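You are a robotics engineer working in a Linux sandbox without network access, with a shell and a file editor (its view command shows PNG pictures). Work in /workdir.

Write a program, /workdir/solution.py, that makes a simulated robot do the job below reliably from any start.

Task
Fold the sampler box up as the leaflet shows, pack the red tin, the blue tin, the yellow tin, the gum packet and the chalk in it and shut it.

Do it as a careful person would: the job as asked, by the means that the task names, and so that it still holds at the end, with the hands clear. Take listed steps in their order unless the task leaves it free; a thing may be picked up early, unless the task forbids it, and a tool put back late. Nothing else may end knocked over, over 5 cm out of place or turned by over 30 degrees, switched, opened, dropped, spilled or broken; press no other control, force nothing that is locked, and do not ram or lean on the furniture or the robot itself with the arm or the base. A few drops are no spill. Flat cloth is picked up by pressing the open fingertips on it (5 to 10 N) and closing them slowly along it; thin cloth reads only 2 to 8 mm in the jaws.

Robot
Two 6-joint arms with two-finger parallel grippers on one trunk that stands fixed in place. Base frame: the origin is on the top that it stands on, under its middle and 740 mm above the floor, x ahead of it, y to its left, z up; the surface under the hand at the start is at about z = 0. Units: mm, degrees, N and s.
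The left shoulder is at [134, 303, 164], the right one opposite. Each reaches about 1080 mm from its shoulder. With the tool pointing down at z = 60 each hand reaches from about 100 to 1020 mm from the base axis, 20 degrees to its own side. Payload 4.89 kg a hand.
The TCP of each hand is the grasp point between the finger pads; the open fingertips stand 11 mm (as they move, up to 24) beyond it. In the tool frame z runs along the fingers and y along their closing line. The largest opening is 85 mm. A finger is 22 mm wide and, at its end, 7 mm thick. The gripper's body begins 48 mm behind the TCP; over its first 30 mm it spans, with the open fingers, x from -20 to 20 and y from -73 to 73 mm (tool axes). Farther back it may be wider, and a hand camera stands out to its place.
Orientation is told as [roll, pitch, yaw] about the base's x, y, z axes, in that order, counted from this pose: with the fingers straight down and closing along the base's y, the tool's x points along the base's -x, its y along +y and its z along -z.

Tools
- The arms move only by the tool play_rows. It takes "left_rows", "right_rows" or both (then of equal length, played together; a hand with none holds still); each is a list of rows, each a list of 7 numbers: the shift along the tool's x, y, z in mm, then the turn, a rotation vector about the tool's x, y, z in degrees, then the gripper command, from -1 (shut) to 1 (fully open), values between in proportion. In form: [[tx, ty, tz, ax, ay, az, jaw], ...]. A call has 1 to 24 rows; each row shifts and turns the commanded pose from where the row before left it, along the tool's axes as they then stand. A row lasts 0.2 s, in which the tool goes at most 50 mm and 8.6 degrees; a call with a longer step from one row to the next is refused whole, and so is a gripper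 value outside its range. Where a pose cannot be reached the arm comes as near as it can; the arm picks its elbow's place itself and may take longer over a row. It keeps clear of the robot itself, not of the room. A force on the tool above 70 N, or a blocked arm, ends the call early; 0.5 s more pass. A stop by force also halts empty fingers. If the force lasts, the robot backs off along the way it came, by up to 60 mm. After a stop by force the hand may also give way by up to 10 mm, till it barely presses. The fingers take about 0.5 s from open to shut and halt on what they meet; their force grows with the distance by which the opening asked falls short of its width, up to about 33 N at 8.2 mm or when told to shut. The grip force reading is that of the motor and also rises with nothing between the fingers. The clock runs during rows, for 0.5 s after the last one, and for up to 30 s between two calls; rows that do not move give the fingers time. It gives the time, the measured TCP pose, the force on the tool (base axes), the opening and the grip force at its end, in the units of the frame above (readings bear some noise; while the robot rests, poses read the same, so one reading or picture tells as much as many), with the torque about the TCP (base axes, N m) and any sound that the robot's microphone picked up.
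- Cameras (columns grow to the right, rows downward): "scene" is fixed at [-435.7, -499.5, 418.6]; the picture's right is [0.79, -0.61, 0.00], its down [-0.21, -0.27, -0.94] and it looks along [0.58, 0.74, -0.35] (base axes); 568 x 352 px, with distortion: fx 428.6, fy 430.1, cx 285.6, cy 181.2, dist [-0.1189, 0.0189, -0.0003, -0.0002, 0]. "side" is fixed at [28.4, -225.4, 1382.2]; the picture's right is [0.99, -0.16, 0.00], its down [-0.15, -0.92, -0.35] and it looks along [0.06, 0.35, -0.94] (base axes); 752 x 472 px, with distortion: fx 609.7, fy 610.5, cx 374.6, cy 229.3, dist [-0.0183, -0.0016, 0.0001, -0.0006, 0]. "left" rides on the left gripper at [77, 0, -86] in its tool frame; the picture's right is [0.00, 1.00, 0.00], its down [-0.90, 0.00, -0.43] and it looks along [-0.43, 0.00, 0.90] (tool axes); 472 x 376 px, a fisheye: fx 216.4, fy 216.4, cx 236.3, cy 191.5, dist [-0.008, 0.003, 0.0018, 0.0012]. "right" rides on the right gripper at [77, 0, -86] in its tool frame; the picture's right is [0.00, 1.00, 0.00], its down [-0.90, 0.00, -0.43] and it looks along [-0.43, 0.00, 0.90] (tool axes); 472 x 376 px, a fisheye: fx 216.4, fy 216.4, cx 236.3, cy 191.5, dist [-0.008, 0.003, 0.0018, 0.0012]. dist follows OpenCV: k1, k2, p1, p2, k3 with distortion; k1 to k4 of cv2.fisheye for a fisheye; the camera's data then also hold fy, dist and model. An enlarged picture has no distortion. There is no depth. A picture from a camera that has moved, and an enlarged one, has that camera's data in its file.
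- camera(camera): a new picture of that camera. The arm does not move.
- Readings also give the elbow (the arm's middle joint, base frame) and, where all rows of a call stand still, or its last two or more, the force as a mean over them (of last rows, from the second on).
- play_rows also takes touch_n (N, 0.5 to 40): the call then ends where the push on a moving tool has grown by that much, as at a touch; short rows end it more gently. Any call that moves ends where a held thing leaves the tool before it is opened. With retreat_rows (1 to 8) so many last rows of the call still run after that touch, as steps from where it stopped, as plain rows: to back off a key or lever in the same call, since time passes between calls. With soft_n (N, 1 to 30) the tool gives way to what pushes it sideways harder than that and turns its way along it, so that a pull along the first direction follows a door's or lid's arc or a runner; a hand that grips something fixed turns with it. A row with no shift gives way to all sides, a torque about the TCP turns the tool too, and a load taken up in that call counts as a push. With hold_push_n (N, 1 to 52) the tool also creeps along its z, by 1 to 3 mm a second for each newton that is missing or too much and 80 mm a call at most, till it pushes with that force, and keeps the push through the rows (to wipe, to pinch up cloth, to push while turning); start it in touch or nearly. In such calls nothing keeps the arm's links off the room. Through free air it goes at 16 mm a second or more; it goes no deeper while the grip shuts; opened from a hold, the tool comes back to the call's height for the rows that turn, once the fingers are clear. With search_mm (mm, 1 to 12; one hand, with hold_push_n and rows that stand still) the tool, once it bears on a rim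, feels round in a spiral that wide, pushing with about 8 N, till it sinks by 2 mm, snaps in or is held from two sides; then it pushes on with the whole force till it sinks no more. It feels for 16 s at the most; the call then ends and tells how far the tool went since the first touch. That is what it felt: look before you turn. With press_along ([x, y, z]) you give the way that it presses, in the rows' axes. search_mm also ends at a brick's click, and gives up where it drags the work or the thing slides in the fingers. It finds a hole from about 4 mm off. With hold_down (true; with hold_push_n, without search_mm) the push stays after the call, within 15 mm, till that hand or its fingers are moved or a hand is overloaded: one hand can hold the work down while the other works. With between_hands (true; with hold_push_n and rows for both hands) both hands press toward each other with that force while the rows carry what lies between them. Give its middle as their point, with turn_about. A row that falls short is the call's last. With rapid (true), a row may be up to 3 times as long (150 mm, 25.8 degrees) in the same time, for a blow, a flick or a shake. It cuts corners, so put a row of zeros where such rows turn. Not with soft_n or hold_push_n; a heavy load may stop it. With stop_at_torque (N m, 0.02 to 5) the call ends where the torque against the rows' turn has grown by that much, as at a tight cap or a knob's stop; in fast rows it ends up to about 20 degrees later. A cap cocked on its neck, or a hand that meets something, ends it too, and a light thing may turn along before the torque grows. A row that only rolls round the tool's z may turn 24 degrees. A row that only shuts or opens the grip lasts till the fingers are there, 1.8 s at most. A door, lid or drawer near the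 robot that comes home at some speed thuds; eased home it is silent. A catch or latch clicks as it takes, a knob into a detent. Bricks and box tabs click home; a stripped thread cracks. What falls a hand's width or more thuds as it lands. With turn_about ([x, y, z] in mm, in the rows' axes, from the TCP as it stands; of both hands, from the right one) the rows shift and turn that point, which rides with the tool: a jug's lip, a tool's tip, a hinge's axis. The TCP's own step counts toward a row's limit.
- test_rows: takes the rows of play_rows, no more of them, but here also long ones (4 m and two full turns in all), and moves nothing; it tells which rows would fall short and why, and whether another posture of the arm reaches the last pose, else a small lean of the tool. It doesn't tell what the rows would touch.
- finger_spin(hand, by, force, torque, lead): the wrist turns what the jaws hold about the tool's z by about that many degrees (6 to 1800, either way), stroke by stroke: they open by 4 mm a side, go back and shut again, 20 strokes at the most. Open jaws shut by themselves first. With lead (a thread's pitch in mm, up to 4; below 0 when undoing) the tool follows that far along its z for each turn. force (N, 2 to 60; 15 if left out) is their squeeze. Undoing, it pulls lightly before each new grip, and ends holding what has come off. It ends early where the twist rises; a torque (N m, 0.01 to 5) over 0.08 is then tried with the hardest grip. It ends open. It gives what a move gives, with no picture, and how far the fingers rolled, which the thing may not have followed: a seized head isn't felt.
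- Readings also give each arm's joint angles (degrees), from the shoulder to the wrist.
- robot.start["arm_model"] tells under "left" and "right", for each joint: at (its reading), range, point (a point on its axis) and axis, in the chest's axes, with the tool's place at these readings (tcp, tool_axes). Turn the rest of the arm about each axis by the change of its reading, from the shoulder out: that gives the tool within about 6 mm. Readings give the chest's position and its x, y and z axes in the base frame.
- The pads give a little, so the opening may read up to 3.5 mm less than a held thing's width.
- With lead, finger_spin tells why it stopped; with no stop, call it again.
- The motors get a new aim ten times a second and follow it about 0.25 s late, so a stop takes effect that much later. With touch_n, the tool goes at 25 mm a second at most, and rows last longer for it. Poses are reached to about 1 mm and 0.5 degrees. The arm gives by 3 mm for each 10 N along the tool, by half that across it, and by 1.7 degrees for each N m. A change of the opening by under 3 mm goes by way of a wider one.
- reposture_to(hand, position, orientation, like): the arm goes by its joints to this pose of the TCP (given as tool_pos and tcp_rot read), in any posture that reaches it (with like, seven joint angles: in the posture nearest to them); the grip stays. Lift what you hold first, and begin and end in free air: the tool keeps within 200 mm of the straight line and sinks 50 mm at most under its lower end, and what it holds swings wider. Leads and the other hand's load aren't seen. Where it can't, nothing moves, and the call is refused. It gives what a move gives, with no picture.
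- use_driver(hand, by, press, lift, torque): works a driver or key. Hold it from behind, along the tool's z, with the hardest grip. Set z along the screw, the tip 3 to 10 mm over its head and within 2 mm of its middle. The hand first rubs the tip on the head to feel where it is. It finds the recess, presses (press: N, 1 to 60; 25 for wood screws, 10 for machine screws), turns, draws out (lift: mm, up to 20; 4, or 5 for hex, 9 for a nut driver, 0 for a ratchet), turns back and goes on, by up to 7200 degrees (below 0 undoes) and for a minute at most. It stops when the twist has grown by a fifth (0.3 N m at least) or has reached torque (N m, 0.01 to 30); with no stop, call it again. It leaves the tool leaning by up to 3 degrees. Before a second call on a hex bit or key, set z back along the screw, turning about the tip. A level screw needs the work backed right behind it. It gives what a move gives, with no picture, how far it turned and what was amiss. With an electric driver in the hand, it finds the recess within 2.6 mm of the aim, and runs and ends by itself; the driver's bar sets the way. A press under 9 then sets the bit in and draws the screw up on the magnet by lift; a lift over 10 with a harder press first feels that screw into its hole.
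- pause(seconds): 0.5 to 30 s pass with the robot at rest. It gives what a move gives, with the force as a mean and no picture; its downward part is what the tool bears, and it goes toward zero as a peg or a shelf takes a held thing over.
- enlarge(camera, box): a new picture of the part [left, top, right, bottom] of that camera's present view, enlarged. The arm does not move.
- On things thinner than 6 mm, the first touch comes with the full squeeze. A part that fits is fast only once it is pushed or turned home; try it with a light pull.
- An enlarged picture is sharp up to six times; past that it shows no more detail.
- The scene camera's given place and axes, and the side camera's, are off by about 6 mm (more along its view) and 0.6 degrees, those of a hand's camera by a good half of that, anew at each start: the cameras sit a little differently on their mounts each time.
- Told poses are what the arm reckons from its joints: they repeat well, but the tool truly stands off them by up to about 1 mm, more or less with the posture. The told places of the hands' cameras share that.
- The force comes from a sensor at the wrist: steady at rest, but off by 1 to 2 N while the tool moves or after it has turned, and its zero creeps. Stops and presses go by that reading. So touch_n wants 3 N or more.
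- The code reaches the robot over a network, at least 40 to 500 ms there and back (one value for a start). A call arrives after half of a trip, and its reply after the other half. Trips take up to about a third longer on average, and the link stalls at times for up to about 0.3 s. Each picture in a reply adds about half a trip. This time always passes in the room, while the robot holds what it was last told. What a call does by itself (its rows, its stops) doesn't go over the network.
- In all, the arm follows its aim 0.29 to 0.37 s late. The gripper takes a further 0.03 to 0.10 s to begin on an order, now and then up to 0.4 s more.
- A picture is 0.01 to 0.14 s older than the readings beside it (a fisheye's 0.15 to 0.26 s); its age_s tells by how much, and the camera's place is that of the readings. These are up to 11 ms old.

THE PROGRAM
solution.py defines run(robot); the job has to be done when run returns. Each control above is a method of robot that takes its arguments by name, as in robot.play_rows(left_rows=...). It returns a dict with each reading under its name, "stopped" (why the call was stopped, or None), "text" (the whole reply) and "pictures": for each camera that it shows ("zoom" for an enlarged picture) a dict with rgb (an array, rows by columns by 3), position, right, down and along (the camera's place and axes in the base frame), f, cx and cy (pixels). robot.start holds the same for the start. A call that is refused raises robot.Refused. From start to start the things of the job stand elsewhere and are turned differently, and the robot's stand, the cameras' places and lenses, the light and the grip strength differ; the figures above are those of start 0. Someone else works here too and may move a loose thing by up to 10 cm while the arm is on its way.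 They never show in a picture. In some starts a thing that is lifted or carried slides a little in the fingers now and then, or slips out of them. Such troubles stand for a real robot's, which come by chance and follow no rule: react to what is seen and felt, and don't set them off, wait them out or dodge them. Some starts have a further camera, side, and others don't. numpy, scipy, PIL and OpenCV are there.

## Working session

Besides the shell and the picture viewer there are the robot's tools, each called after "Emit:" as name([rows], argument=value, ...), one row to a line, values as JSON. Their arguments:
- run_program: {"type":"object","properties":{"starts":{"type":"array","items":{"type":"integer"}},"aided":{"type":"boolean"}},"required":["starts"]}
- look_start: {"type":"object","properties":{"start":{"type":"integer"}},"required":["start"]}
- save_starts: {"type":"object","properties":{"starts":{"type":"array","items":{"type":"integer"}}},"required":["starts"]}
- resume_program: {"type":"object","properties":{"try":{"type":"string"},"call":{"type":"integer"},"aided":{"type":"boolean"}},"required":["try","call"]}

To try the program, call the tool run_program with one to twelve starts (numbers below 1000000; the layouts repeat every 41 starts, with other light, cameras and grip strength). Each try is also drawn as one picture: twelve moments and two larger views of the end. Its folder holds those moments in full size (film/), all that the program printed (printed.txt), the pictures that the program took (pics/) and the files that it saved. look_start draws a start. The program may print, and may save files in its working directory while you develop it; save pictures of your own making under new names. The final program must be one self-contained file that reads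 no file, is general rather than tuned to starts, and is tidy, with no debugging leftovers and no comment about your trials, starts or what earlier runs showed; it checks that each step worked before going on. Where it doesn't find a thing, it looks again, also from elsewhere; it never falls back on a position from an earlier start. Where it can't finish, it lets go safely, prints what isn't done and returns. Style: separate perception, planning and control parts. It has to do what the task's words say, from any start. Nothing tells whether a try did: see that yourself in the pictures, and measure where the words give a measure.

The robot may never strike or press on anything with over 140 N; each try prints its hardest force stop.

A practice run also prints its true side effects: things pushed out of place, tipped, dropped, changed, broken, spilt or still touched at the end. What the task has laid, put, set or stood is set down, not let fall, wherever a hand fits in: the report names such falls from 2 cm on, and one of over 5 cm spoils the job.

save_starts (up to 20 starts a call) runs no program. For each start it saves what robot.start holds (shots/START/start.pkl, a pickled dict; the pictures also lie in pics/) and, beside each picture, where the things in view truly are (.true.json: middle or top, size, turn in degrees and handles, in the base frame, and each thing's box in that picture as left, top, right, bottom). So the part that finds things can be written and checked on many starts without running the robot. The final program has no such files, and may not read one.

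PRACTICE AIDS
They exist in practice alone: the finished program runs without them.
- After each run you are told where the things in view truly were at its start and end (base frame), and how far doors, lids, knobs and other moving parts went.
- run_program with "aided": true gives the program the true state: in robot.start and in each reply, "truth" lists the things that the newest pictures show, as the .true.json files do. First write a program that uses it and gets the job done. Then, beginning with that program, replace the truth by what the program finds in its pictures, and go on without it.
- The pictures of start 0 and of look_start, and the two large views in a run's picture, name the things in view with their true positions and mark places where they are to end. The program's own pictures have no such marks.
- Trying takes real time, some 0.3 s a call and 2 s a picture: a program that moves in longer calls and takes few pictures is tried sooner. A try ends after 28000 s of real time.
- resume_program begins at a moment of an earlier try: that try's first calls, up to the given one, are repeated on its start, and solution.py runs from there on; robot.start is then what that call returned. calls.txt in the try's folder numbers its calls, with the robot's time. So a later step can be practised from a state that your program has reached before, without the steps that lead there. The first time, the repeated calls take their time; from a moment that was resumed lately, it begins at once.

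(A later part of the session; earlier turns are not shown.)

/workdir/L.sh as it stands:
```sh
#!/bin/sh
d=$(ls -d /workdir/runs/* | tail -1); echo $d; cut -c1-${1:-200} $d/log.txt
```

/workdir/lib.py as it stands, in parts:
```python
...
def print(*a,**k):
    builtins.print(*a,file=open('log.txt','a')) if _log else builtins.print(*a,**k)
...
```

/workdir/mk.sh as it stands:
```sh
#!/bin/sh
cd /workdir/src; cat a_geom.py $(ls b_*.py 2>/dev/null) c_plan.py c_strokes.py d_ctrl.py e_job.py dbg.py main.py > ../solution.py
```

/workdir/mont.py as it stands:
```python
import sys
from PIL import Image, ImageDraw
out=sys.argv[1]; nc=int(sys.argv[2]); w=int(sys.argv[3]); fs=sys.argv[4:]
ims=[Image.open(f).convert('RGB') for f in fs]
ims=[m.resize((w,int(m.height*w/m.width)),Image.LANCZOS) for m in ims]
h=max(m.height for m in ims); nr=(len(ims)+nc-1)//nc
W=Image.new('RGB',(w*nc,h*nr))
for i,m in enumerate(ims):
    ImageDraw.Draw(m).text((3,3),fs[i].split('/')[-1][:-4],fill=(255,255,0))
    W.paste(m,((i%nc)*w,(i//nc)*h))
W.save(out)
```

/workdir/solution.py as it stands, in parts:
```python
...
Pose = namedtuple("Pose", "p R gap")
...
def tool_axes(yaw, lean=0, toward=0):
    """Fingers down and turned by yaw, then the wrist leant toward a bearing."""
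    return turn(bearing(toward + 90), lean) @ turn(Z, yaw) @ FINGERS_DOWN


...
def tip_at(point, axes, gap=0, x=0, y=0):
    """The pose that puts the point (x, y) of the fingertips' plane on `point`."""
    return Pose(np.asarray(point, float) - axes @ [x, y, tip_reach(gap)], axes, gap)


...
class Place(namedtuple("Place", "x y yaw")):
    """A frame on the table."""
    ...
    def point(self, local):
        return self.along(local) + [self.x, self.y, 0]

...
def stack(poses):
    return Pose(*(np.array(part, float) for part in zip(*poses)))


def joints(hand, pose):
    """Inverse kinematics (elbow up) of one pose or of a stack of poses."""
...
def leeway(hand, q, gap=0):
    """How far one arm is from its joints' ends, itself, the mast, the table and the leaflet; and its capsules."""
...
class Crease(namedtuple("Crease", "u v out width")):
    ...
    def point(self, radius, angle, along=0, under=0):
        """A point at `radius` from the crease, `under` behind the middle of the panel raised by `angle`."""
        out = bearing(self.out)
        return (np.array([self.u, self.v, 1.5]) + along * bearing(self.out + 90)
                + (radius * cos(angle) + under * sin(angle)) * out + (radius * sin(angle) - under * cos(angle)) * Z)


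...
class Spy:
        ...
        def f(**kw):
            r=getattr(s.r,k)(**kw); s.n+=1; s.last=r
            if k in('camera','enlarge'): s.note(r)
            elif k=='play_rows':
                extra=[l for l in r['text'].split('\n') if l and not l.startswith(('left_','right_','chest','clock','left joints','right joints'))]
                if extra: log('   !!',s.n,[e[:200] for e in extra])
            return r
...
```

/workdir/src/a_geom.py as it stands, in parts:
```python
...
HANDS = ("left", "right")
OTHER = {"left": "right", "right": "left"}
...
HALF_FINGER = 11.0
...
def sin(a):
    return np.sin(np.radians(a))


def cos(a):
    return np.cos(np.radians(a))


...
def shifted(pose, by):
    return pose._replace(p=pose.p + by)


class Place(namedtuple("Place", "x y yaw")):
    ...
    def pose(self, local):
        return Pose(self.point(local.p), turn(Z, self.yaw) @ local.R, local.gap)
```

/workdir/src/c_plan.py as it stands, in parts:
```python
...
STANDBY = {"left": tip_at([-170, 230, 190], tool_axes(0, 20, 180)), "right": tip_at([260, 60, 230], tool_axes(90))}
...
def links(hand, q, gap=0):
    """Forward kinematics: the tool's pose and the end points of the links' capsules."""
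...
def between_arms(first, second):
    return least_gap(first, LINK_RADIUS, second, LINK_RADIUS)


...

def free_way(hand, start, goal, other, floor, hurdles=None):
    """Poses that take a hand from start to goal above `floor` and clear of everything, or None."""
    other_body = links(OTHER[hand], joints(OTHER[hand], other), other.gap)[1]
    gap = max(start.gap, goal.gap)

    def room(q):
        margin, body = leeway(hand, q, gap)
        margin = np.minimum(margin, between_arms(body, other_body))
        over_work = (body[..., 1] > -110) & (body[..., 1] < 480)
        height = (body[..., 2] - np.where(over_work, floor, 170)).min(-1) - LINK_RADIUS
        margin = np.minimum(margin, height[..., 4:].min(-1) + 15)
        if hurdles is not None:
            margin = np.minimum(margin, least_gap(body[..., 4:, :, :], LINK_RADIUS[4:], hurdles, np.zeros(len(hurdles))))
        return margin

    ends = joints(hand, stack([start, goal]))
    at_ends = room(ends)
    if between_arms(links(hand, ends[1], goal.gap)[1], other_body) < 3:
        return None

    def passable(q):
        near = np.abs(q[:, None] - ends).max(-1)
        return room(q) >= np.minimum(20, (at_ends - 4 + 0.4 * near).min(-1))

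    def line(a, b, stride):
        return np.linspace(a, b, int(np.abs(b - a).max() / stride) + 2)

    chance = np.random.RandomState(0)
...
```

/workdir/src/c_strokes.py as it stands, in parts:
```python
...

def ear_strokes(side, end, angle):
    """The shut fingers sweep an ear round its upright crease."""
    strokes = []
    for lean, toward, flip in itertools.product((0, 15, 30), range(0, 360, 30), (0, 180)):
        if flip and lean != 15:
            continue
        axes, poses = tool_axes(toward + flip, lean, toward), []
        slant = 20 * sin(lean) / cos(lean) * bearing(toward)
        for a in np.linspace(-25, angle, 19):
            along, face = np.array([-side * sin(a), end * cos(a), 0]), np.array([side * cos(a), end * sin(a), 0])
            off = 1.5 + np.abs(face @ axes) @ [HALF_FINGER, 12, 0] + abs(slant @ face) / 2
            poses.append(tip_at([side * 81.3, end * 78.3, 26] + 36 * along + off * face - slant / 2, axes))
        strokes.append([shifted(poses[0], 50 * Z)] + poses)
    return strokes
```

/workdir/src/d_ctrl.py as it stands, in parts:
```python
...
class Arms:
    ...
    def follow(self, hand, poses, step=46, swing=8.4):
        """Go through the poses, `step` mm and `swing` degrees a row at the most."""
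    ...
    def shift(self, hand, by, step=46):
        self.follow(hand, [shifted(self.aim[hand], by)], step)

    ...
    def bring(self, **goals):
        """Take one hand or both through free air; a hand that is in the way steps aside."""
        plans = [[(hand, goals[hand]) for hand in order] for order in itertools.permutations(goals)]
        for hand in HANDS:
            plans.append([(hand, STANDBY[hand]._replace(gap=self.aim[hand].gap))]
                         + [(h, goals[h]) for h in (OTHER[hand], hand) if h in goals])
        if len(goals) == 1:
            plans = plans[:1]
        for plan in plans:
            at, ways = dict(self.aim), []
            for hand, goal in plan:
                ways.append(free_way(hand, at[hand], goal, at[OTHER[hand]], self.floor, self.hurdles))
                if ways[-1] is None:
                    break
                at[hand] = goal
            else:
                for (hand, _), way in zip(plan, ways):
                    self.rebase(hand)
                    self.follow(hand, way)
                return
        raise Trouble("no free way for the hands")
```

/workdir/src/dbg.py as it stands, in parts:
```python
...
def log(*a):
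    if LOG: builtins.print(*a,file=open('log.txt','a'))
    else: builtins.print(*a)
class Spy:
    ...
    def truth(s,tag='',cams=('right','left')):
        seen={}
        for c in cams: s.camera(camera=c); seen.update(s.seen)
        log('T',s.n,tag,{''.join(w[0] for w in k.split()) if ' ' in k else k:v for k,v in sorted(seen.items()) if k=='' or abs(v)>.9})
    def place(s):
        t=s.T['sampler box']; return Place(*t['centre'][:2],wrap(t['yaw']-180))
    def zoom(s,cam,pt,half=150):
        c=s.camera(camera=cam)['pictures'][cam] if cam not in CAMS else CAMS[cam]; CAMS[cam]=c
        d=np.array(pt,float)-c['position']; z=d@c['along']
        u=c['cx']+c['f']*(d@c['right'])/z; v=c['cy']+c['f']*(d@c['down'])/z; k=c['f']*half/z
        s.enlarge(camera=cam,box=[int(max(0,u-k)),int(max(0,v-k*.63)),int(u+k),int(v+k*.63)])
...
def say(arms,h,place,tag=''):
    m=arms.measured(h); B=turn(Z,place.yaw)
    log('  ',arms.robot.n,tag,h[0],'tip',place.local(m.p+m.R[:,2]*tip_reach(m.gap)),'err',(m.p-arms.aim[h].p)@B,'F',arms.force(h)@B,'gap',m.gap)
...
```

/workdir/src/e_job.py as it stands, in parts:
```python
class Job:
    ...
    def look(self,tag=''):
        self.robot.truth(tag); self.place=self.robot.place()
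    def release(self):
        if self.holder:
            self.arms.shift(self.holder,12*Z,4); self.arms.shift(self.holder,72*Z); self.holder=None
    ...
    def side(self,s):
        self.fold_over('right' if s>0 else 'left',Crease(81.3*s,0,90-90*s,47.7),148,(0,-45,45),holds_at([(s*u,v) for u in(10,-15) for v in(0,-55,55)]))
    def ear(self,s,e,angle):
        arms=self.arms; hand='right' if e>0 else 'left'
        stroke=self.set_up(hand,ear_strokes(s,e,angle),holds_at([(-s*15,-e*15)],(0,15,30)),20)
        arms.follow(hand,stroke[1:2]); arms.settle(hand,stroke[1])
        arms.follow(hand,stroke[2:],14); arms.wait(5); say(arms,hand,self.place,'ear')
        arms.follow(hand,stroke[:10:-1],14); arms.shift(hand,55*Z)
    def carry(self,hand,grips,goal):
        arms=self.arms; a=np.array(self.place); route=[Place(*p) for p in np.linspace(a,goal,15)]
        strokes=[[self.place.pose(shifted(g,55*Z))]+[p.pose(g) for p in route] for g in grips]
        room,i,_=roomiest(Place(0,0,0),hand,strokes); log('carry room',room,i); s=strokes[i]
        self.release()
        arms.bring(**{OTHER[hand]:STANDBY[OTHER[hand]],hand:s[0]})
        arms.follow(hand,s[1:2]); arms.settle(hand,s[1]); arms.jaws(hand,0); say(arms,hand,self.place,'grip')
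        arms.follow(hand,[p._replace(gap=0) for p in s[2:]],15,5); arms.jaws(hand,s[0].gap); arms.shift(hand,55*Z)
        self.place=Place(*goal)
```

View /workdir/runs/017_start0/film.png

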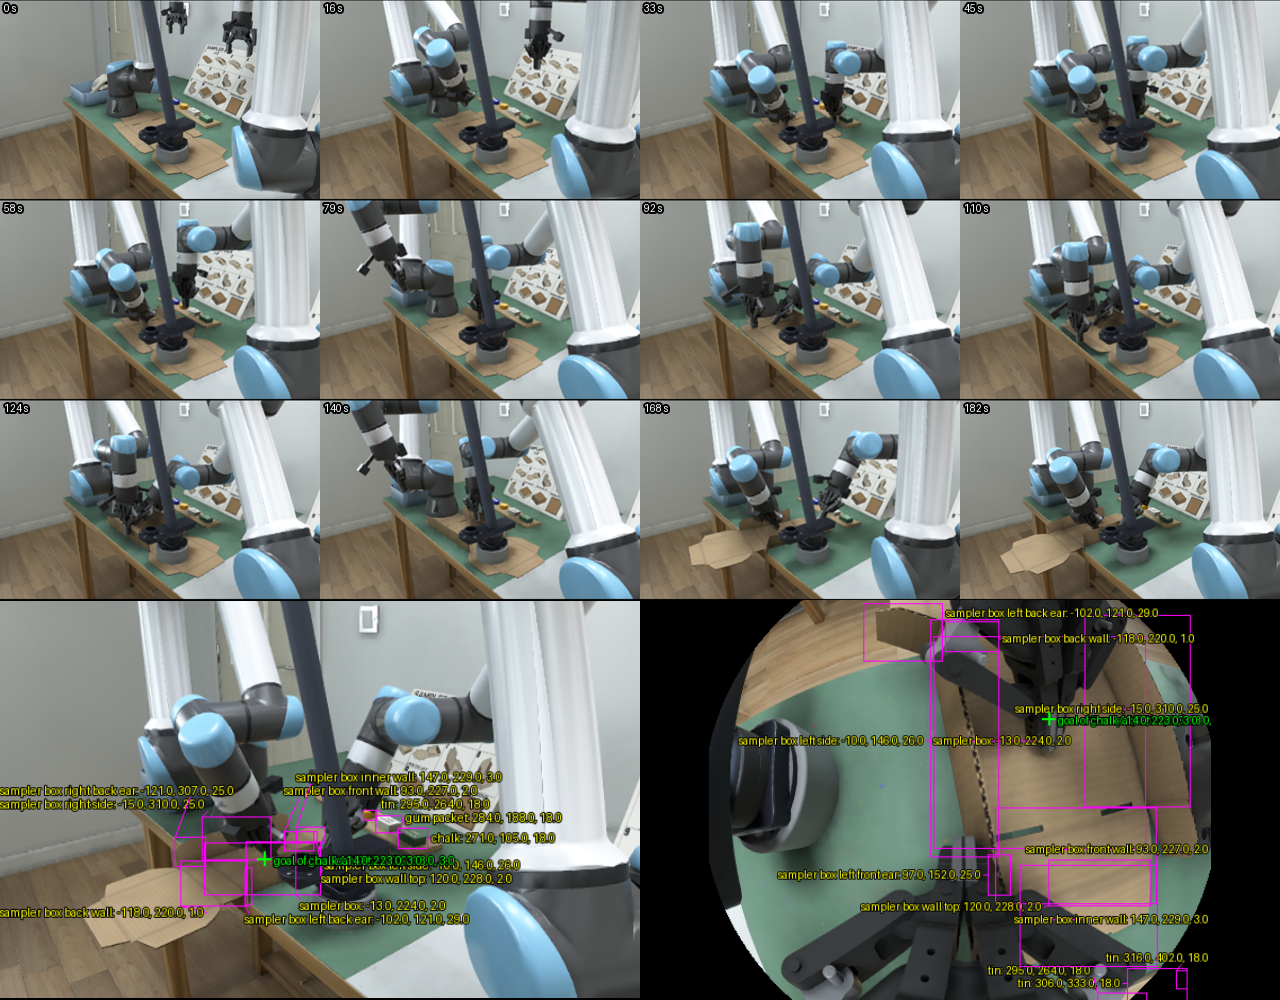

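```bash
cd /workdir && tail -8 runs/017_start0/calls.txt | cut -c1-150; cat > src/main.py <<'E'
def main(robot):
    j=Job(robot); arms=j.arms; j.look()
    for h in HANDS: arms.aim[h]=arms.aim[h]._replace(gap=0)
    st=[j.place.pose(p) for p in ear_strokes(1,1,145)[39]]
    for p in st[2:9]:
        arms.follow('right',[p]); say(arms,'right',j.place); say(arms,'left',j.place); robot.truth('',['right'])
E
./mk.sh
```

```text
97 170.8 s play_rows
98 171.9 s play_rows
99 173.1 s play_rows
100 174.2 s play_rows
101 175.2 s play_rows
102 176.3 s play_rows
103 177.4 s pause
104 181.9 s play_rows
```

Emit:
resume_program(try="017_start0", call=103, aided=true)

```text
start 0: the program ran to its end; ended at 188 s after 16 calls; force stops 0; side effects: sampler is still touched; sampler left front ear is still touched; picture: runs/018_start0/film.png
truly, at the start (base frame, mm): sampler box middle [72.0, 183.0, 2.0], turned 174.0 degrees; tin middle [316.0, 402.0, 18.0], turned -114.0 degrees; sampler box inside top [71.0, 182.0, 3.0], turned 174.0 degrees; tin middle [306.0, 333.0, 18.0], turned -99.0 degrees; tin middle [295.0, 264.0, 18.0], turned -84.0 degrees; gum packet middle [284.0, 188.0, 18.0], turned -99.0 degrees; chalk middle [271.0, 105.0, 18.0], turned -99.0 degrees; leaflet middle [520.0, 219.0, 133.0], turned -99.0 degrees; order board middle [294.0, 254.0, 7.0], turned -99.0 degrees; sampler box left back ear middle [165.0, 67.0, 2.0], turned to 0.0 degrees (shut 90.0, open 0.0); sampler box left side middle [177.0, 172.0, 2.0], turned to 0.0 degrees (shut 90.0, open 0.0); sampler box left lid wing middle [144.0, -35.0, 2.0], turned to 0.0 degrees (shut 90.0, open 0.0); tube socket middle [359.0, -230.0, 21.0], turned -90.0 degrees; yoke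 middle [284.0, -222.0, 16.0], turned -90.0 degrees; empty paint tube middle [189.0, -198.0, 45.0], turned -90.0 degrees; sampler box left front ear middle [188.0, 279.0, 2.0], turned to -0.0 degrees (shut 90.0, open 0.0)
truly, at the end (base frame, mm): sampler box middle [8.0, 190.0, 3.0], turned 80.0 degrees; tin middle [316.0, 402.0, 18.0], turned -114.0 degrees; sampler box inside top [6.0, 190.0, 4.0], turned 80.0 degrees; tin middle [306.0, 333.0, 18.0], turned -99.0 degrees; tin middle [295.0, 264.0, 18.0], turned -84.0 degrees; gum packet middle [284.0, 188.0, 18.0], turned -99.0 degrees; chalk middle [271.0, 105.0, 18.0], turned -99.0 degrees; sampler box left front ear middle [101.0, 106.0, 25.0], turned to 16.6 degrees (shut 90.0, open 0.0); sampler box right side middle [22.0, 273.0, 27.0], turned to 82.3 degrees (shut 90.0, open 0.0); sampler box wall top middle [139.0, 167.0, 2.0], turned to 1.5 degrees (shut 90.0, open 0.0); sampler box front wall middle [112.0, 172.0, 3.0], turned to -3.6 degrees (shut 90.0, open 0.0); sampler box left side middle [-5.0, 116.0, 26.0], turned to 106.3 degrees (shut 90.0, open 0.0); sampler box inner wall middle [166.0, 163.0, 1.0], turned to 1.4 degrees (shut 90.0, open 0.0); sampler box back wall middle [-96.0, 208.0, 2.0], turned to 1.0 degrees (shut 90.0, open 0.0); sampler box right back ear middle [-81.0, 292.0, 25.0], turned to -0.9 degrees (shut 90.0, open 0.0); sampler box left back ear middle [-100.0, 110.0, 31.0], turned to -57.5 degrees (shut 90.0, open 0.0)
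truly, parts that move: sampler box left back ear turns from 90 (shut) to 0 (open) degrees: 0 at the start, -57.6 to 0 on the way, -57.5 at the end; sampler box left side turns from 90 (shut) to 0 (open) degrees: 0 at the start, 0 to 141 on the way, 106.3 at the end; sampler box left lid wing turns from 90 (shut) to 0 (open) degrees: 0 at the start, 0 to 0 on the way, -0 at the end; sampler box left front ear turns from 90 (shut) to 0 (open) degrees: -0 at the start, -13.4 to 16.6 on the way, 16.6 at the end; sampler box right side turns from 90 (shut) to 0 (open) degrees: 0 at the start, 0 to 138.8 on the way, 82.3 at the end; sampler box right front ear turns from 90 (shut) to 0 (open) degrees: -0 at the start, -127.8 to 0.2 on the way, -74.9 at the end; sampler box right back ear turns from 90 (shut) to 0 (open) degrees: 0 at the start, -8.8 to 0.1 on the way, -0.9 at the end; sampler box front wall turns from 90 (shut) to 0 (open) degrees: -0 at the start, -3.6 to 0.3 on the way, -3.6 at the end
```

```bash
cd /workdir && ./L.sh; d=$(ls -d runs/* | tail -1); python3 mont.py m.png 4 400 $d/pics/*right.png
```

```text
/workdir/runs/018_start0
T 2  {'': ([8.0, 190.0, 2.0], -100.0, 0), 'lfe': -1.2, 'ls': 82.4, 'rfe': -74.9, 'rs': 85.0}
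   3  r tip [107.2 102.7  25.6] err [-0.3  0.2 -0.4] F [-0.1 -0.7 -0.8] gap 0.0
   3  l tip [-19.6  -6.    8.5] err [0. 0. 0.] F [-4.7 -1.6 12.7] gap 0.0
T 4  {'': ([8.0, 190.0, 2.0], -100.0, 0), 'lfe': -1.2, 'ls': 82.4, 'rfe': -74.9, 'rs': 85.0}
   5  r tip [ 99.6 106.6  25.4] err [-0.5 -0.1 -0.6] F [ 1.2 -0.2 -0.8] gap 0.0
   5  l tip [-19.6  -6.1   8.5] err [ 0.  -0.1  0. ] F [-4.3 -1.7 12.8] gap 0.0
T 6  {'': ([8.0, 190.0, 2.0], -100.0, 0), 'lfe': 2.8, 'ls': 82.4, 'rfe': -74.9, 'rs': 85.0}
   7  r tip [ 93.3 109.8  25.7] err [-0.2  0.6 -0.3] F [ 0.8 -0.5 -0.9] gap 0.0
   7  l tip [-19.5  -6.1   8.5] err [ 0.1 -0.1  0. ] F [-4.3 -1.7 13. ] gap 0.0
T 8  {'': ([8.0, 190.0, 2.0], -100.0, 0), 'lbe': -57.5, 'lfe': 7.4, 'ls': 86.4, 'rs': 85.0}
   9  r tip [ 89.3 110.8  25.3] err [-0.2 -0.4 -0.7] F [ 0.8 -0.7 -1.4] gap 0.0
   9  l tip [-19.5  -6.1   8.5] err [ 0.1 -0.1  0. ] F [-4.3 -1.7 12.9] gap 0.0
T 10  {'': ([8.0, 190.0, 2.0], -100.0, 0), 'lbe': -57.5, 'lfe': 10.4, 'ls': 89.7, 'rs': 85.0}
   11  r tip [ 84.7 113.2  25.4] err [-0.   0.4 -0.6] F [ 1.7 -0.7 -0.6] gap 0.0
   11  l tip [-19.5  -6.1   8.5] err [ 0.1 -0.1  0. ] F [-4.3 -1.6 13.2] gap 0.0
T 12  {'': ([8.0, 190.0, 2.0], -100.0, 0), 'lbe': -57.5, 'lfe': 12.8, 'ls': 93.8, 'rs': 85.0}
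   13  r tip [ 79.9 113.5  25.2] err [ 0.7 -0.  -0.8] F [ 5.5  0.3 -2.4] gap 0.0
   13  l tip [-19.5  -6.1   8.6] err [ 0.1 -0.1  0.1] F [-4.2 -1.9 13.6] gap 0.0
T 14  {'': ([8.0, 190.0, 2.0], -100.0, 0), 'lbe': -57.5, 'lfe': 16.5, 'ls': 97.7, 'rs': 84.8}
   15  r tip [ 74.4 113.3  25.6] err [ 1.1  0.1 -0.4] F [7.4 1.5 0.6] gap 0.0
   15  l tip [-19.4  -6.3   9.3] err [ 0.2 -0.3  0.8] F [-4.8 -1.9 16.9] gap 0.0
T 16  {'': ([8.0, 190.0, 3.0], -100.0, 1), 'bw': 1.0, 'fw': -3.6, 'iw': 1.4, 'lbe': -57.5, 'lfe': 16.6, 'ls': 106.3, 'rs': 82.3, 'wt': 1.5}
```

```bash
cd /workdir && ls runs/017_start0/pics | grep png | tr '\n' ' '; python3 mont.py m.png 4 400 runs/017_start0/pics/07[01]*.png runs/017_start0/pics/08[67]*.png
```

```text
000_left.png 000_right.png 000_scene.png 000_side.png 036_right.png 037_left.png 055_right.png 056_left.png 089_right.png 090_left.png 108_right.png 109_left.png Traceback (most recent call last):
  File "/workdir/mont.py", line 4, in <module>
    ims=[Image.open(f).convert('RGB') for f in fs]
         ~~~~~~~~~~^^^
    fp = builtins.open(filename, "rb")
FileNotFoundError: [Errno 2] No such file or directory: 'runs/017_start0/pics/07[01]*.png'
```

View /workdir/m.png

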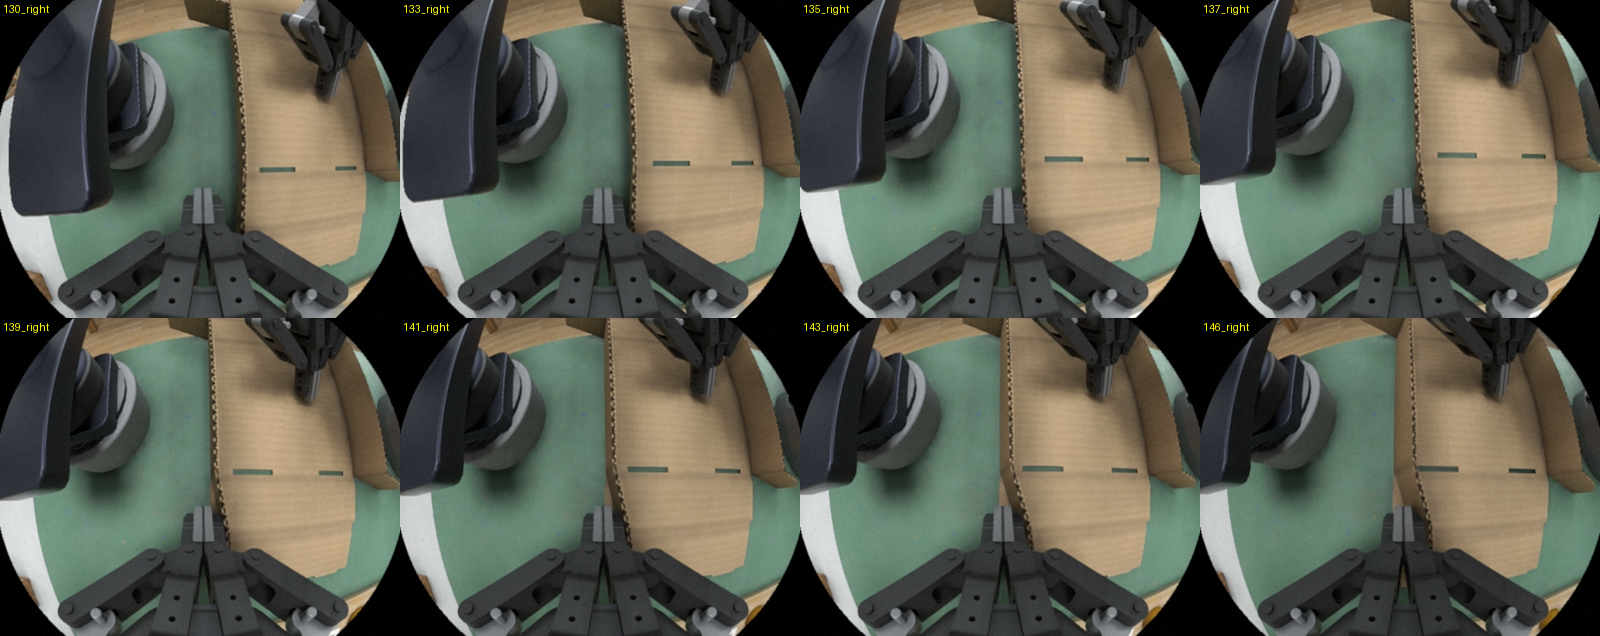

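```bash
cd /workdir && python3 mont.py m.png 4 380 runs/017_start0/pics/{089,090,108,109}*.png
```

```text
(no output)
```

View /workdir/m.png

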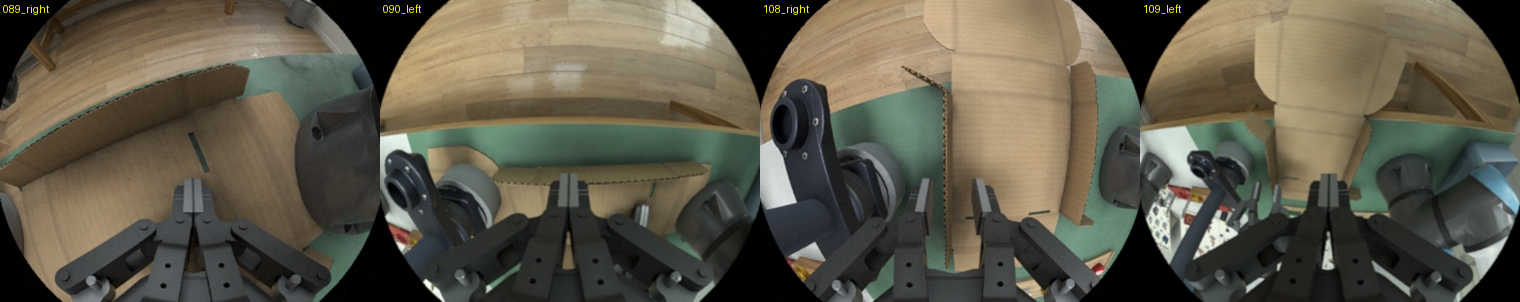

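```bash
cd /workdir
cat > t.py <<'E'
src=''.join(open(f'src/{n}.py').read() for n in('a_geom','c_plan','c_strokes','d_ctrl')); exec(src)
import sys
xs=np.arange(-70,101,5);ys=np.arange(140,281,5);As=np.arange(10,-111,-2)
wall=np.array([[s*86,v,0] for s in(1,-1) for v in np.linspace(-138,138,24)])
flat=np.array([[s*u,v,0] for s in(1,-1) for u,v in((62,185),(76,182),(83,131),(86,138),(86,-138),(115,-172),(115,-260),(60,-321))])
XX,YY=np.meshgrid(xs,ys,indexing='ij')
for name,g,h in(('none',None,None),('r30',tip_at([81.3,55,24],tool_axes(90,30,90),30),'right'),('l0',tip_at([-81.3,-45,24],tool_axes(90,0,90),30),'left'),('l20',tip_at([-81.3,-45,24],tool_axes(90,15,-90),30),'left'),('l20b',tip_at([-81.3,-45,24],tool_axes(-90,15,-90),30),'left')):
  C=[];AR=[]
  for a in As:
    P=Place(0,0,a);w=P.point(wall);f=P.point(flat)
    d=lambda cx,cy,r:np.hypot(XX[...,None]+w[:,0]-cx,YY[...,None]+w[:,1]-cy).min(-1)-r
    c=np.min([d(0,0,50),d(60,420,75),205-(XX+f[:,0].max()),XX+P.point([0,-65,0])[0]+105],0)
    if g:
        G=P.pose(g); p=G.p+np.stack([XX,YY,0*XX],-1); ar=leeway(h,joints(h,Pose(p,np.broadcast_to(G.R,p.shape+(3,)),0)),30)[0]; c=np.minimum(c,ar)
    C.append(c)
  C=np.array(C); st=(5,list(xs).index(30),list(ys).index(200)); en=(55,list(xs).index(0),list(ys).index(190))
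  for th in range(30,-20,-1):
    lab,_=ndimage.label(C>=th,np.ones((3,3,3)))
    if set(lab[5].ravel())&set(lab[55].ravel())-{0}: break
  print(name,th)
  if name in('none','l20b'):
    k=max(set(lab[5].ravel())&set(lab[55].ravel()))
    for i in range(0,61,3):
        m=np.where(lab[i]==k,C[i],-99); j=np.unravel_index(m.argmax(),m.shape); print('  ',As[i],xs[j[0]],ys[j[1]],round(m.max()),end=';')
    print()
E
python3 t.py
```

```text
none 19
   10 -30 160 38;   4 -10 160 38;   -2 5 170 41;   -8 25 190 50;   -14 40 170 41;   -20 -10 235 28;   -26 -30 240 29;   -32 -40 230 28;   -38 -40 205 22;   -44 -40 185 20;   -50 -35 175 20;   -56 -25 175 23;   -62 -20 175 28;   -68 -20 170 25;   -74 -15 165 24;   -80 -15 165 26;   -86 -10 165 26;   -92 -10 165 28;   -98 -15 170 26;   -104 -15 170 25;   -110 -20 180 24;
r30 19
l0 -2
l20 10
l20b 10
   10 -70 190 29;   4 -40 180 21;   -2 50 210 34;   -8 30 205 39;   -14 25 195 35;   -20 -10 235 28;   -26 -30 240 29;   -32 -40 230 28;   -38 -40 205 22;   -44 -40 185 20;   -50 -35 175 20;   -56 -25 175 23;   -62 -20 175 28;   -68 -20 170 25;   -74 -15 165 24;   -80 -15 165 26;   -86 -10 165 25;   -92 -20 160 20;   -98 -25 155 12;   -104 -70 140 -99;   -110 -70 140 -99;
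```

```bash
cd /workdir && python3 - <<'E'
s=open('src/c_strokes.py').read()
i=s.index('def ear_strokes')
s=s[:i]+'''def ear_strokes(side, end, angle):
    """The shut fingers sweep an ear round its upright crease, at its foot so that the side wall does not tip."""
    corners = np.array([[x * HALF_FINGER, y * half, z] for x in (1, -1) for y in (1, -1)
                        for half, z in ((6.5, 0), (12.5, -6))])
    strokes = []
    for lean, aside, flip in itertools.product((15, 22, 30, 8), (15, 30, 0, 45, -15), (0, 180)):
        if flip and lean > 15:
            continue
        toward = end * (90 - side * aside)
        axes, poses = tool_axes(toward + flip, lean, toward), []
        outline = corners @ axes.T
        foot = np.array([side * 81.3, end * 78.3, 6 - outline[:, 2].min()])
        for a in np.linspace(-25, angle, 19):
            along, face = np.array([-side * sin(a), end * cos(a), 0]), np.array([side * cos(a), end * sin(a), 0])
            poses.append(tip_at(foot + 41 * along + (1.5 - (outline @ face).min()) * face, axes))
        strokes.append([shifted(poses[0], 65 * Z + 8 * side * X)] + poses)
    return strokes


'''
open('src/c_strokes.py','w').write(s)
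s=open('src/e_job.py').read()
s=s.replace("def carry(self,hand,grips,goal):","def carry(self,hand,grips,*goals):").replace("a=np.array(self.place); route=[Place(*p) for p in np.linspace(a,goal,15)]","goal=goals[-1]; route=[self.place]+[Place(*p) for a,b in zip((self.place,)+goals,goals) for p in np.linspace(a,b,int(abs(a[2]-b[2])/5)+2)[1:]]")
s=s.replace("47.7),148","47.7),152").replace("arms.follow(hand,stroke[:10:-1],14); arms.shift(hand,55*Z)","arms.follow(hand,stroke[:9:-1],14); arms.shift(hand,68*Z)")
open('src/e_job.py','w').write(s)
E
cat > t.py <<'E'
src=''.join(open(f'src/{n}.py').read() for n in('a_geom','c_plan','c_strokes','d_ctrl')); exec(src)
wall=np.array([[s*86,v,0] for s in(1,-1) for v in np.linspace(-138,138,24)])
def cl(p):
    w=Place(*p).point(wall); return min(np.hypot(*w.T[:2]).min()-50,np.hypot(w[:,0]-60,w[:,1]-420).min()-75)
R=[(15,200,-8),(-5,228,-19),(-40,230,-32),(-48,190,-44),(-20,180,-66),(5,190,-100)]
for a,b in zip(R,R[1:]): print([round(cl(p)) for p in np.linspace(a,b,7)])
E
python3 t.py
cat > src/main.py <<'E'
def main(robot):
    j=Job(robot); j.place=robot.place(); arms=j.arms
    arms.bring(**STANDBY)
    j.side(1); j.look('side')
    grips=lambda s:[tip_at([s*81.3,v,24],tool_axes(y,l,90),30) for l in(0,15,30) for v in(0,55) for y in(90,-90)]
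    j.carry('right',grips(1),(15,200,-8))
    j.side(-1); j.look('side')
    j.carry('right',grips(1),(-5,228,-19),(-40,230,-32),(-48,190,-44),(-20,180,-66),(5,190,-100)); j.look('moved')
    for s,e in((1,1),(-1,1),(-1,-1),(1,-1)):
        j.ear(s,e,145); j.look('ear')
    j.release(); arms.bring(**STANDBY); j.look()
    robot.zoom('side',j.place.point([0,0,0]),250)
E
./mk.sh; python3 dry.py 0
```

```text
[37, 37, 36, 32, 29, 27, 26]
[26, 21, 18, 18, 19, 23, 28]
[28, 26, 25, 24, 25, 26, 28]
[28, 21, 17, 16, 18, 23, 31]
[31, 41, 45, 49, 51, 52, 52]
room 35 2 533
carry room 35.0 0
room 35 4 430
carry room 13.377262066479958 4
room 29 19 69
TIGHT 54 (7, 'both')
room 31 19 68
room 35 19 59
room 35 1 57
calls 104 rows 617 cpu 2.6856677532196045
```

Emit:
run_program(starts=[0], aided=true)

```text
start 0: the program ran to its end; ended at 132 s after 70 calls; force stops 0; side effects: none; picture: runs/019_start0/film.png
truly, at the start (base frame, mm): sampler box middle [72.0, 183.0, 2.0], turned 174.0 degrees; tin middle [316.0, 402.0, 18.0], turned -114.0 degrees; sampler box inside top [71.0, 182.0, 3.0], turned 174.0 degrees; tin middle [306.0, 333.0, 18.0], turned -99.0 degrees; tin middle [295.0, 264.0, 18.0], turned -84.0 degrees; gum packet middle [284.0, 188.0, 18.0], turned -99.0 degrees; chalk middle [271.0, 105.0, 18.0], turned -99.0 degrees; leaflet middle [520.0, 219.0, 133.0], turned -99.0 degrees; order board middle [294.0, 254.0, 7.0], turned -99.0 degrees; sampler box left back ear middle [165.0, 67.0, 2.0], turned to 0.0 degrees (shut 90.0, open 0.0); sampler box left side middle [177.0, 172.0, 2.0], turned to 0.0 degrees (shut 90.0, open 0.0); sampler box left lid wing middle [144.0, -35.0, 2.0], turned to 0.0 degrees (shut 90.0, open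 0.0); tube socket middle [359.0, -230.0, 21.0], turned -90.0 degrees; yoke middle [284.0, -222.0, 16.0], turned -90.0 degrees; empty paint tube middle [189.0, -198.0, 45.0], turned -90.0 degrees; sampler box left front ear middle [188.0, 279.0, 2.0], turned to -0.0 degrees (shut 90.0, open 0.0)
truly, at the end (base frame, mm): sampler box middle [18.0, 200.0, 2.0], turned 174.0 degrees; tin middle [316.0, 402.0, 18.0], turned -114.0 degrees; sampler box inside top [17.0, 198.0, 3.0], turned 174.0 degrees; tin middle [306.0, 333.0, 18.0], turned -99.0 degrees; tin middle [295.0, 264.0, 18.0], turned -84.0 degrees; gum packet middle [284.0, 188.0, 18.0], turned -99.0 degrees; chalk middle [271.0, 105.0, 18.0], turned -99.0 degrees; sampler box right side middle [-66.0, 209.0, 26.0], turned to 83.0 degrees (shut 90.0, open 0.0); sampler box right front ear middle [-58.0, 316.0, 25.0], turned to -4.4 degrees (shut 90.0, open 0.0); sampler box front wall middle [28.0, 305.0, 2.0], turned to 0.1 degrees (shut 90.0, open 0.0); sampler box right back ear middle [-79.0, 104.0, 25.0], turned to -4.3 degrees (shut 90.0, open 0.0); sampler box wall top middle [31.0, 333.0, 2.0], turned to -0.0 degrees (shut 90.0, open 0.0); sampler box left side middle [101.0, 192.0, 26.0], turned to 84.2 degrees (shut 90.0, open 0.0); sampler box back wall middle [7.0, 95.0, 2.0], turned to 0.0 degrees (shut 90.0, open 0.0); sampler box inner wall middle [34.0, 359.0, 2.0], turned to -0.0 degrees (shut 90.0, open 0.0); sampler box left front ear middle [116.0, 298.0, 25.0], turned to -8.6 degrees (shut 90.0, open 0.0)
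truly, parts that move: sampler box left back ear turns from 90 (shut) to 0 (open) degrees: 0 at the start, -22.2 to 0 on the way, -8.6 at the end; sampler box left side turns from 90 (shut) to 0 (open) degrees: 0 at the start, 0 to 144.2 on the way, 84.2 at the end; sampler box left lid wing turns from 90 (shut) to 0 (open) degrees: 0 at the start, 0 to 0 on the way, -0 at the end; sampler box left front ear turns from 90 (shut) to 0 (open) degrees: -0 at the start, -22.3 to -0 on the way, -8.6 at the end; sampler box right side turns from 90 (shut) to 0 (open) degrees: 0 at the start, 0 to 142 on the way, 83 at the end; sampler box right front ear turns from 90 (shut) to 0 (open) degrees: -0 at the start, -16.4 to -0 on the way, -4.4 at the end; sampler box right back ear turns from 90 (shut) to 0 (open) degrees: 0 at the start, -16.4 to 0.1 on the way, -4.3 at the end; sampler box front wall turns from 90 (shut) to 0 (open) degrees: -0 at the start, -0 to 0.1 on the way, 0.1 at the end
```

```bash
cd /workdir && ./L.sh
```

```text
/workdir/runs/019_start0
room 35 2 533
   12 hold l tip [-8.6 60.5  9.8] err [-0.3 -0.1  9.2] F [ 0.5  8.5 35.9] gap 0.0
   19 bite r tip [139.7 -45.2   0.3] err [ 3.6 -0.3  1.3] F [10.2 -0.7  1.9] gap 0.0
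   20 up r tip [134.1 -47.1  18.6] err [ 5.  -1.9 -0.4] F [15.6 -5.8  0.4] gap 0.0
   22 end r tip [ 62.5 -44.9  24.7] err [1.9 0.2 4.6] F [ 4.9 -2.3 11.4] gap 0.0
T 28 side {'': ([70.0, 182.0, 2.0], -7.0, 0), 'lbe': -8.6, 'lfe': -8.6, 'ls': 84.3}
carry room 35.0 0
   38 grip r tip [80.6 -0.2 24.3] err [-0.7 -0.2  0.9] F [0.4 0.1 0.6] gap 2.7
room 35 4 430
   52 hold r tip [ 8.1 60.7  8. ] err [ 0.6 -0.6 13.4] F [-1.3 -6.3 31.4] gap 0.0
   57 bite l tip [-138.3  -46.3   -0.6] err [-2.1 -1.2  0.4] F [-8.9 -1.5 -1.1] gap 0.0
   58 up l tip [-131.4  -46.8   18.9] err [-2.3 -1.7 -0.1] F [-11.8  -2.8  -1.8] gap 0.0
   60 end l tip [-61.8 -45.5  23.5] err [-1.2 -0.5  3.4] F [-6.8  2.7 10.4] gap 0.0
T 66 side {'': ([19.0, 201.0, 2.0], -6.0, 0), 'lfe': -8.6, 'ls': 84.2, 'rbe': -4.3, 'rfe': -4.4, 'rs': 83.1}
carry room 13.377262066479958 4
   !! 70 ['right hand out of reach, approached as far as the arm can: row 16 (row 16: the arm would meet the other arm; short by 6.0 mm and 6.0 degrees)']
Traceback (most recent call last):
  File "solution.py", line 541, in run
    try: main(Spy(robot))
         ~~~~^^^^^^^^^^^^
  File "solution.py", line 551, in main
    j.carry('right',grips(1),(-5,228,-19),(-40,230,-32),(-48,190,-44),(-20,180,-66),(5,190,-100)); j.look('moved')
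    ~~~~~~~^^^^^^^^^^^^^^^^^^^^^^^^^^^^^^^^^^^^^^^^^^^^^^^^^^^^^^^^^^^^^^^^^^^^^^^^^^^^^^^^^^^^^^
  File "solution.py", line 496, in carry
    arms.bring(**{OTHER[hand]:STANDBY[OTHER[hand]],hand:s[0]})
    ~~~~~~~~~~^^^^^^^^^^^^^^^^^^^^^^^^^^^^^^^^^^^^^^^^^^^^^^^^
  File "solution.py", line 441, in bring
    self.follow(hand, way)
    ~~~~~~~~~~~^^^^^^^^^^^
  File "solution.py", line 385, in follow
    raise Trouble("the %s hand did not get to its aim" % hand)
<run_path>.Trouble: the right hand did not get to its aim
```

```bash
cd /workdir && python3 - <<'E'
s=open('src/c_plan.py').read()
s=s.replace('''    if between_arms(links(hand, ends[1], goal.gap)[1], other_body) < 3:
        return None
''','''    if between_arms(links(hand, ends[1], goal.gap)[1], other_body) < apart:
        return None
''').replace("def free_way(hand, start, goal, other, floor, hurdles=None):","def free_way(hand, start, goal, other, apart, floor, hurdles=None):").replace("np.minimum(20, (at_ends","np.minimum(28, (at_ends").replace("min(-1) + 15)","min(-1) + 28)")
open('src/c_plan.py','w').write(s)
s=open('src/d_ctrl.py').read()
s=s.replace("for plan in plans:\n","for apart, plan in itertools.product((28, 18, 8), plans):\n").replace("at[OTHER[hand]], self.floor","at[OTHER[hand]], apart, self.floor")
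open('src/d_ctrl.py','w').write(s)
s=open('src/e_job.py').read()
s=s.replace("47.7),152","47.7),148")
open('src/e_job.py','w').write(s)
E
sed -i 's/w\[0\]<8/w[0]<18/' dry.py; ./mk.sh; python3 dry.py 0
```

```text
room 35 2 533
carry room 35.0 0
room 35 4 430
carry room 13.377262066479958 4
TIGHT 49 (16, 'right')
TIGHT 50 (13, 'right')
TIGHT 51 (13, 'right')
room 29 19 69
room 31 19 68
room 35 19 59
room 35 1 57
calls 103 rows 611 cpu 2.256307601928711
```

Emit:
run_program(starts=[0], aided=true)

```text
start 0: the program ran to its end; ended at 302 s after 173 calls; force stops 0; side effects: none; picture: runs/020_start0/film.png
truly, at the start (base frame, mm): sampler box middle [72.0, 183.0, 2.0], turned 174.0 degrees; tin middle [316.0, 402.0, 18.0], turned -114.0 degrees; sampler box inside top [71.0, 182.0, 3.0], turned 174.0 degrees; tin middle [306.0, 333.0, 18.0], turned -99.0 degrees; tin middle [295.0, 264.0, 18.0], turned -84.0 degrees; gum packet middle [284.0, 188.0, 18.0], turned -99.0 degrees; chalk middle [271.0, 105.0, 18.0], turned -99.0 degrees; leaflet middle [520.0, 219.0, 133.0], turned -99.0 degrees; order board middle [294.0, 254.0, 7.0], turned -99.0 degrees; sampler box left back ear middle [165.0, 67.0, 2.0], turned to 0.0 degrees (shut 90.0, open 0.0); sampler box left side middle [177.0, 172.0, 2.0], turned to 0.0 degrees (shut 90.0, open 0.0); sampler box left lid wing middle [144.0, -35.0, 2.0], turned to 0.0 degrees (shut 90.0, open 0.0); tube socket middle [359.0, -230.0, 21.0], turned -90.0 degrees; yoke middle [284.0, -222.0, 16.0], turned -90.0 degrees; empty paint tube middle [189.0, -198.0, 45.0], turned -90.0 degrees; sampler box left front ear middle [188.0, 279.0, 2.0], turned to -0.0 degrees (shut 90.0, open 0.0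)
truly, at the end (base frame, mm): sampler box middle [3.0, 191.0, 2.0], turned 80.0 degrees; tin middle [316.0, 402.0, 18.0], turned -114.0 degrees; sampler box inside top [2.0, 191.0, 3.0], turned 80.0 degrees; tin middle [306.0, 333.0, 18.0], turned -99.0 degrees; tin middle [295.0, 264.0, 18.0], turned -84.0 degrees; gum packet middle [284.0, 188.0, 18.0], turned -99.0 degrees; chalk middle [271.0, 105.0, 18.0], turned -99.0 degrees; sampler box lid middle [-200.0, 226.0, -1.0], turned to -1.4 degrees (shut 90.0, open 0.0); sampler box right back ear middle [-68.0, 261.0, 28.0], turned to 81.6 degrees (shut 90.0, open 0.0); sampler box left back ear middle [-88.0, 147.0, 29.0], turned to 81.0 degrees (shut 90.0, open 0.0); sampler box back wall middle [-101.0, 209.0, 2.0], turned to -0.4 degrees (shut 90.0, open 0.0); sampler box right lid wing middle [-187.0, 320.0, -1.0], turned to 0.0 degrees (shut 90.0, open 0.0); sampler box left lid wing middle [-219.0, 132.0, -1.0], turned to 0.2 degrees (shut 90.0, open 0.0); sampler box lid flap middle [-294.0, 242.0, -4.0], turned to 0.0 degrees (shut 90.0, open 0.0); sampler box right side middle [17.0, 274.0, 26.0], turned to 84.1 degrees (shut 90.0, open 0.0); sampler box left side middle [-11.0, 107.0, 25.0], turned to 81.3 degrees (shut 90.0, open 0.0)
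truly, parts that move: sampler box left back ear turns from 90 (shut) to 0 (open) degrees: 0 at the start, -12.8 to 139 on the way, 81 at the end; sampler box left side turns from 90 (shut) to 0 (open) degrees: 0 at the start, 0 to 140.7 on the way, 81.3 at the end; sampler box left lid wing turns from 90 (shut) to 0 (open) degrees: 0 at the start, 0 to 0.2 on the way, 0.2 at the end; sampler box left front ear turns from 90 (shut) to 0 (open) degrees: -0 at the start, -12.8 to 140.1 on the way, 81.6 at the end; sampler box right side turns from 90 (shut) to 0 (open) degrees: 0 at the start, 0 to 138.5 on the way, 84.1 at the end; sampler box right front ear turns from 90 (shut) to 0 (open) degrees: -0 at the start, -65.2 to 0.2 on the way, -57 at the end; sampler box right back ear turns from 90 (shut) to 0 (open) degrees: 0 at the start, -8.2 to 140 on the way, 81.6 at the end; sampler box front wall turns from 90 (shut) to 0 (open) degrees: -0 at the start, -0 to 0.2 on the way, 0.1 at the end
```

```bash
cd /workdir && ./L.sh | tail -n +15
```

```text
T 66 side {'': ([19.0, 202.0, 2.0], -7.0, 0), 'ls': 82.3, 'rs': 81.0}
carry room 13.377262066479958 4
   73 grip r tip [81.   0.  23.6] err [-0.1  0.1  0.1] F [-0.1 -0.1 -0.1] gap 2.7
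T 79 moved {'': ([3.0, 191.0, 2.0], -100.0, 0), 'bw': -1.2, 'ls': 82.4, 'rs': 83.5}
room 28 19 69
   89 hold l tip [-19.6  -6.2   8.2] err [0.4 0.5 5. ] F [-4.8 -0.2 17.7] gap 0.0
   94 ear r tip [46.4 53.3 11.2] err [ 0.5  0.3 -0.3] F [-0.2  0.3 -0.4] gap 0.0
T 98 ear {'': ([3.0, 190.0, 2.0], -100.0, 0), 'lfe': 81.7, 'ls': 81.3, 'rs': 84.6}
room 31 19 68
   109 hold l tip [13.1 -5.6  8.2] err [-0.3 -0.   4.8] F [-4.9  0.2 17.8] gap 0.0
   116 ear r tip [-45.8  53.5  11.4] err [ 0.   0.5 -0.2] F [-0.4  0.5  0.1] gap 0.0
T 120 ear {'': ([3.0, 190.0, 2.0], -100.0, 0), 'lfe': 81.6, 'ls': 81.3, 'rfe': -64.3, 'rs': 84.7}
room 35 19 59
   130 hold r tip [16.6  5.7  8.1] err [-0.1  0.1  7. ] F [ 5.  -1.3 18.7] gap 0.0
   137 ear l tip [-45.4 -52.2  11.9] err [0.4 0.8 0.4] F [-0.5 -0.8  0.5] gap 0.0
T 141 ear {'': ([3.0, 191.0, 2.0], -100.0, 0), 'lfe': 81.6, 'ls': 81.3, 'lid': -1.4, 'rbe': 81.7, 'rs': 84.4}
room 35 1 57
   155 hold r tip [-20.3   6.4   8.2] err [-0.6 -0.3  6.7] F [ 5.  -0.7 17.6] gap 0.0
   162 ear l tip [ 43.7 -53.8   8.7] err [-0.6  0.3 -0.2] F [-1.7 -0.2  0.6] gap 0.0
T 166 ear {'': ([3.0, 191.0, 2.0], -100.0, 0), 'lbe': 81.0, 'lfe': 81.6, 'ls': 81.3, 'rbe': 81.6, 'rfe': -57.0, 'rs': 84.4}
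T 172  {'': ([3.0, 191.0, 2.0], -100.0, 0), 'lbe': 81.0, 'ls': 81.3, 'lid': -1.4, 'rbe': 81.6, 'rs': 84.1}
```

```bash
cd /workdir && ls runs/020_start0/pics | grep png | tr '\n' ' '; python3 mont.py m.png 4 400 $(ls runs/020_start0/pics/*right.png | sed -n '4,6p') $(ls runs/020_start0/pics/*zoom.png)
```

```text
000_left.png 000_right.png 000_scene.png 000_side.png 032_right.png 033_left.png 083_right.png 084_left.png 099_right.png 100_left.png 122_right.png 123_left.png 147_right.png 148_left.png 170_right.png 171_left.png 198_right.png 199_left.png 205_right.png 206_left.png 207_zoom.png 
```

View /workdir/m.png

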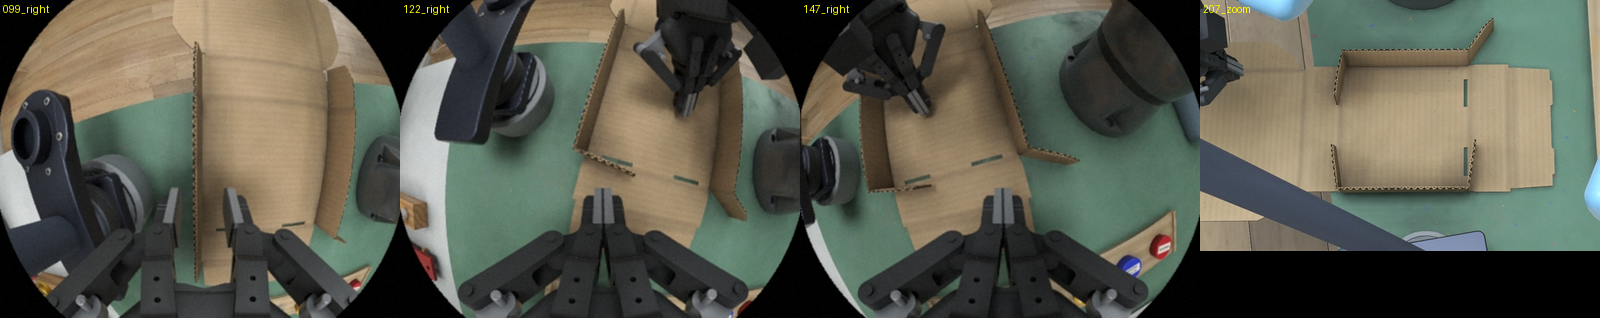

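```bash
cd /workdir && cat > src/main.py <<'E'
def main(robot):
    j=Job(robot); arms=j.arms
    for h in HANDS: arms.aim[h]=arms.aim[h]._replace(gap=0)
    g=tip_at([81.3,0,24],tool_axes(90,30,90),30)._replace(gap=0)
    R=[(19,202,-7),(-5,228,-19),(-40,230,-32),(-48,190,-44),(-20,180,-66)]
    for a,b,n in zip(R,R[1:],(1,3,4,6)):
        for p in np.linspace(a,b,n+1)[1:]:
            P=Place(*p); arms.follow('right',[P.pose(g)],10,3)
            robot.zoom('side',[0,330,0],120); s=robot.seen
            if 'right front ear' not in s: robot.camera(camera='left'); s=robot.seen
            t=robot.T['right front ear']
            log(p,P.point([-87,138,0])-[60,420,0],s.get(''),s.get('right side'),s.get('right front ear'),t['handles'],arms.reading['right_ft_torque'])
E
./mk.sh
```

```text
(no output)
```

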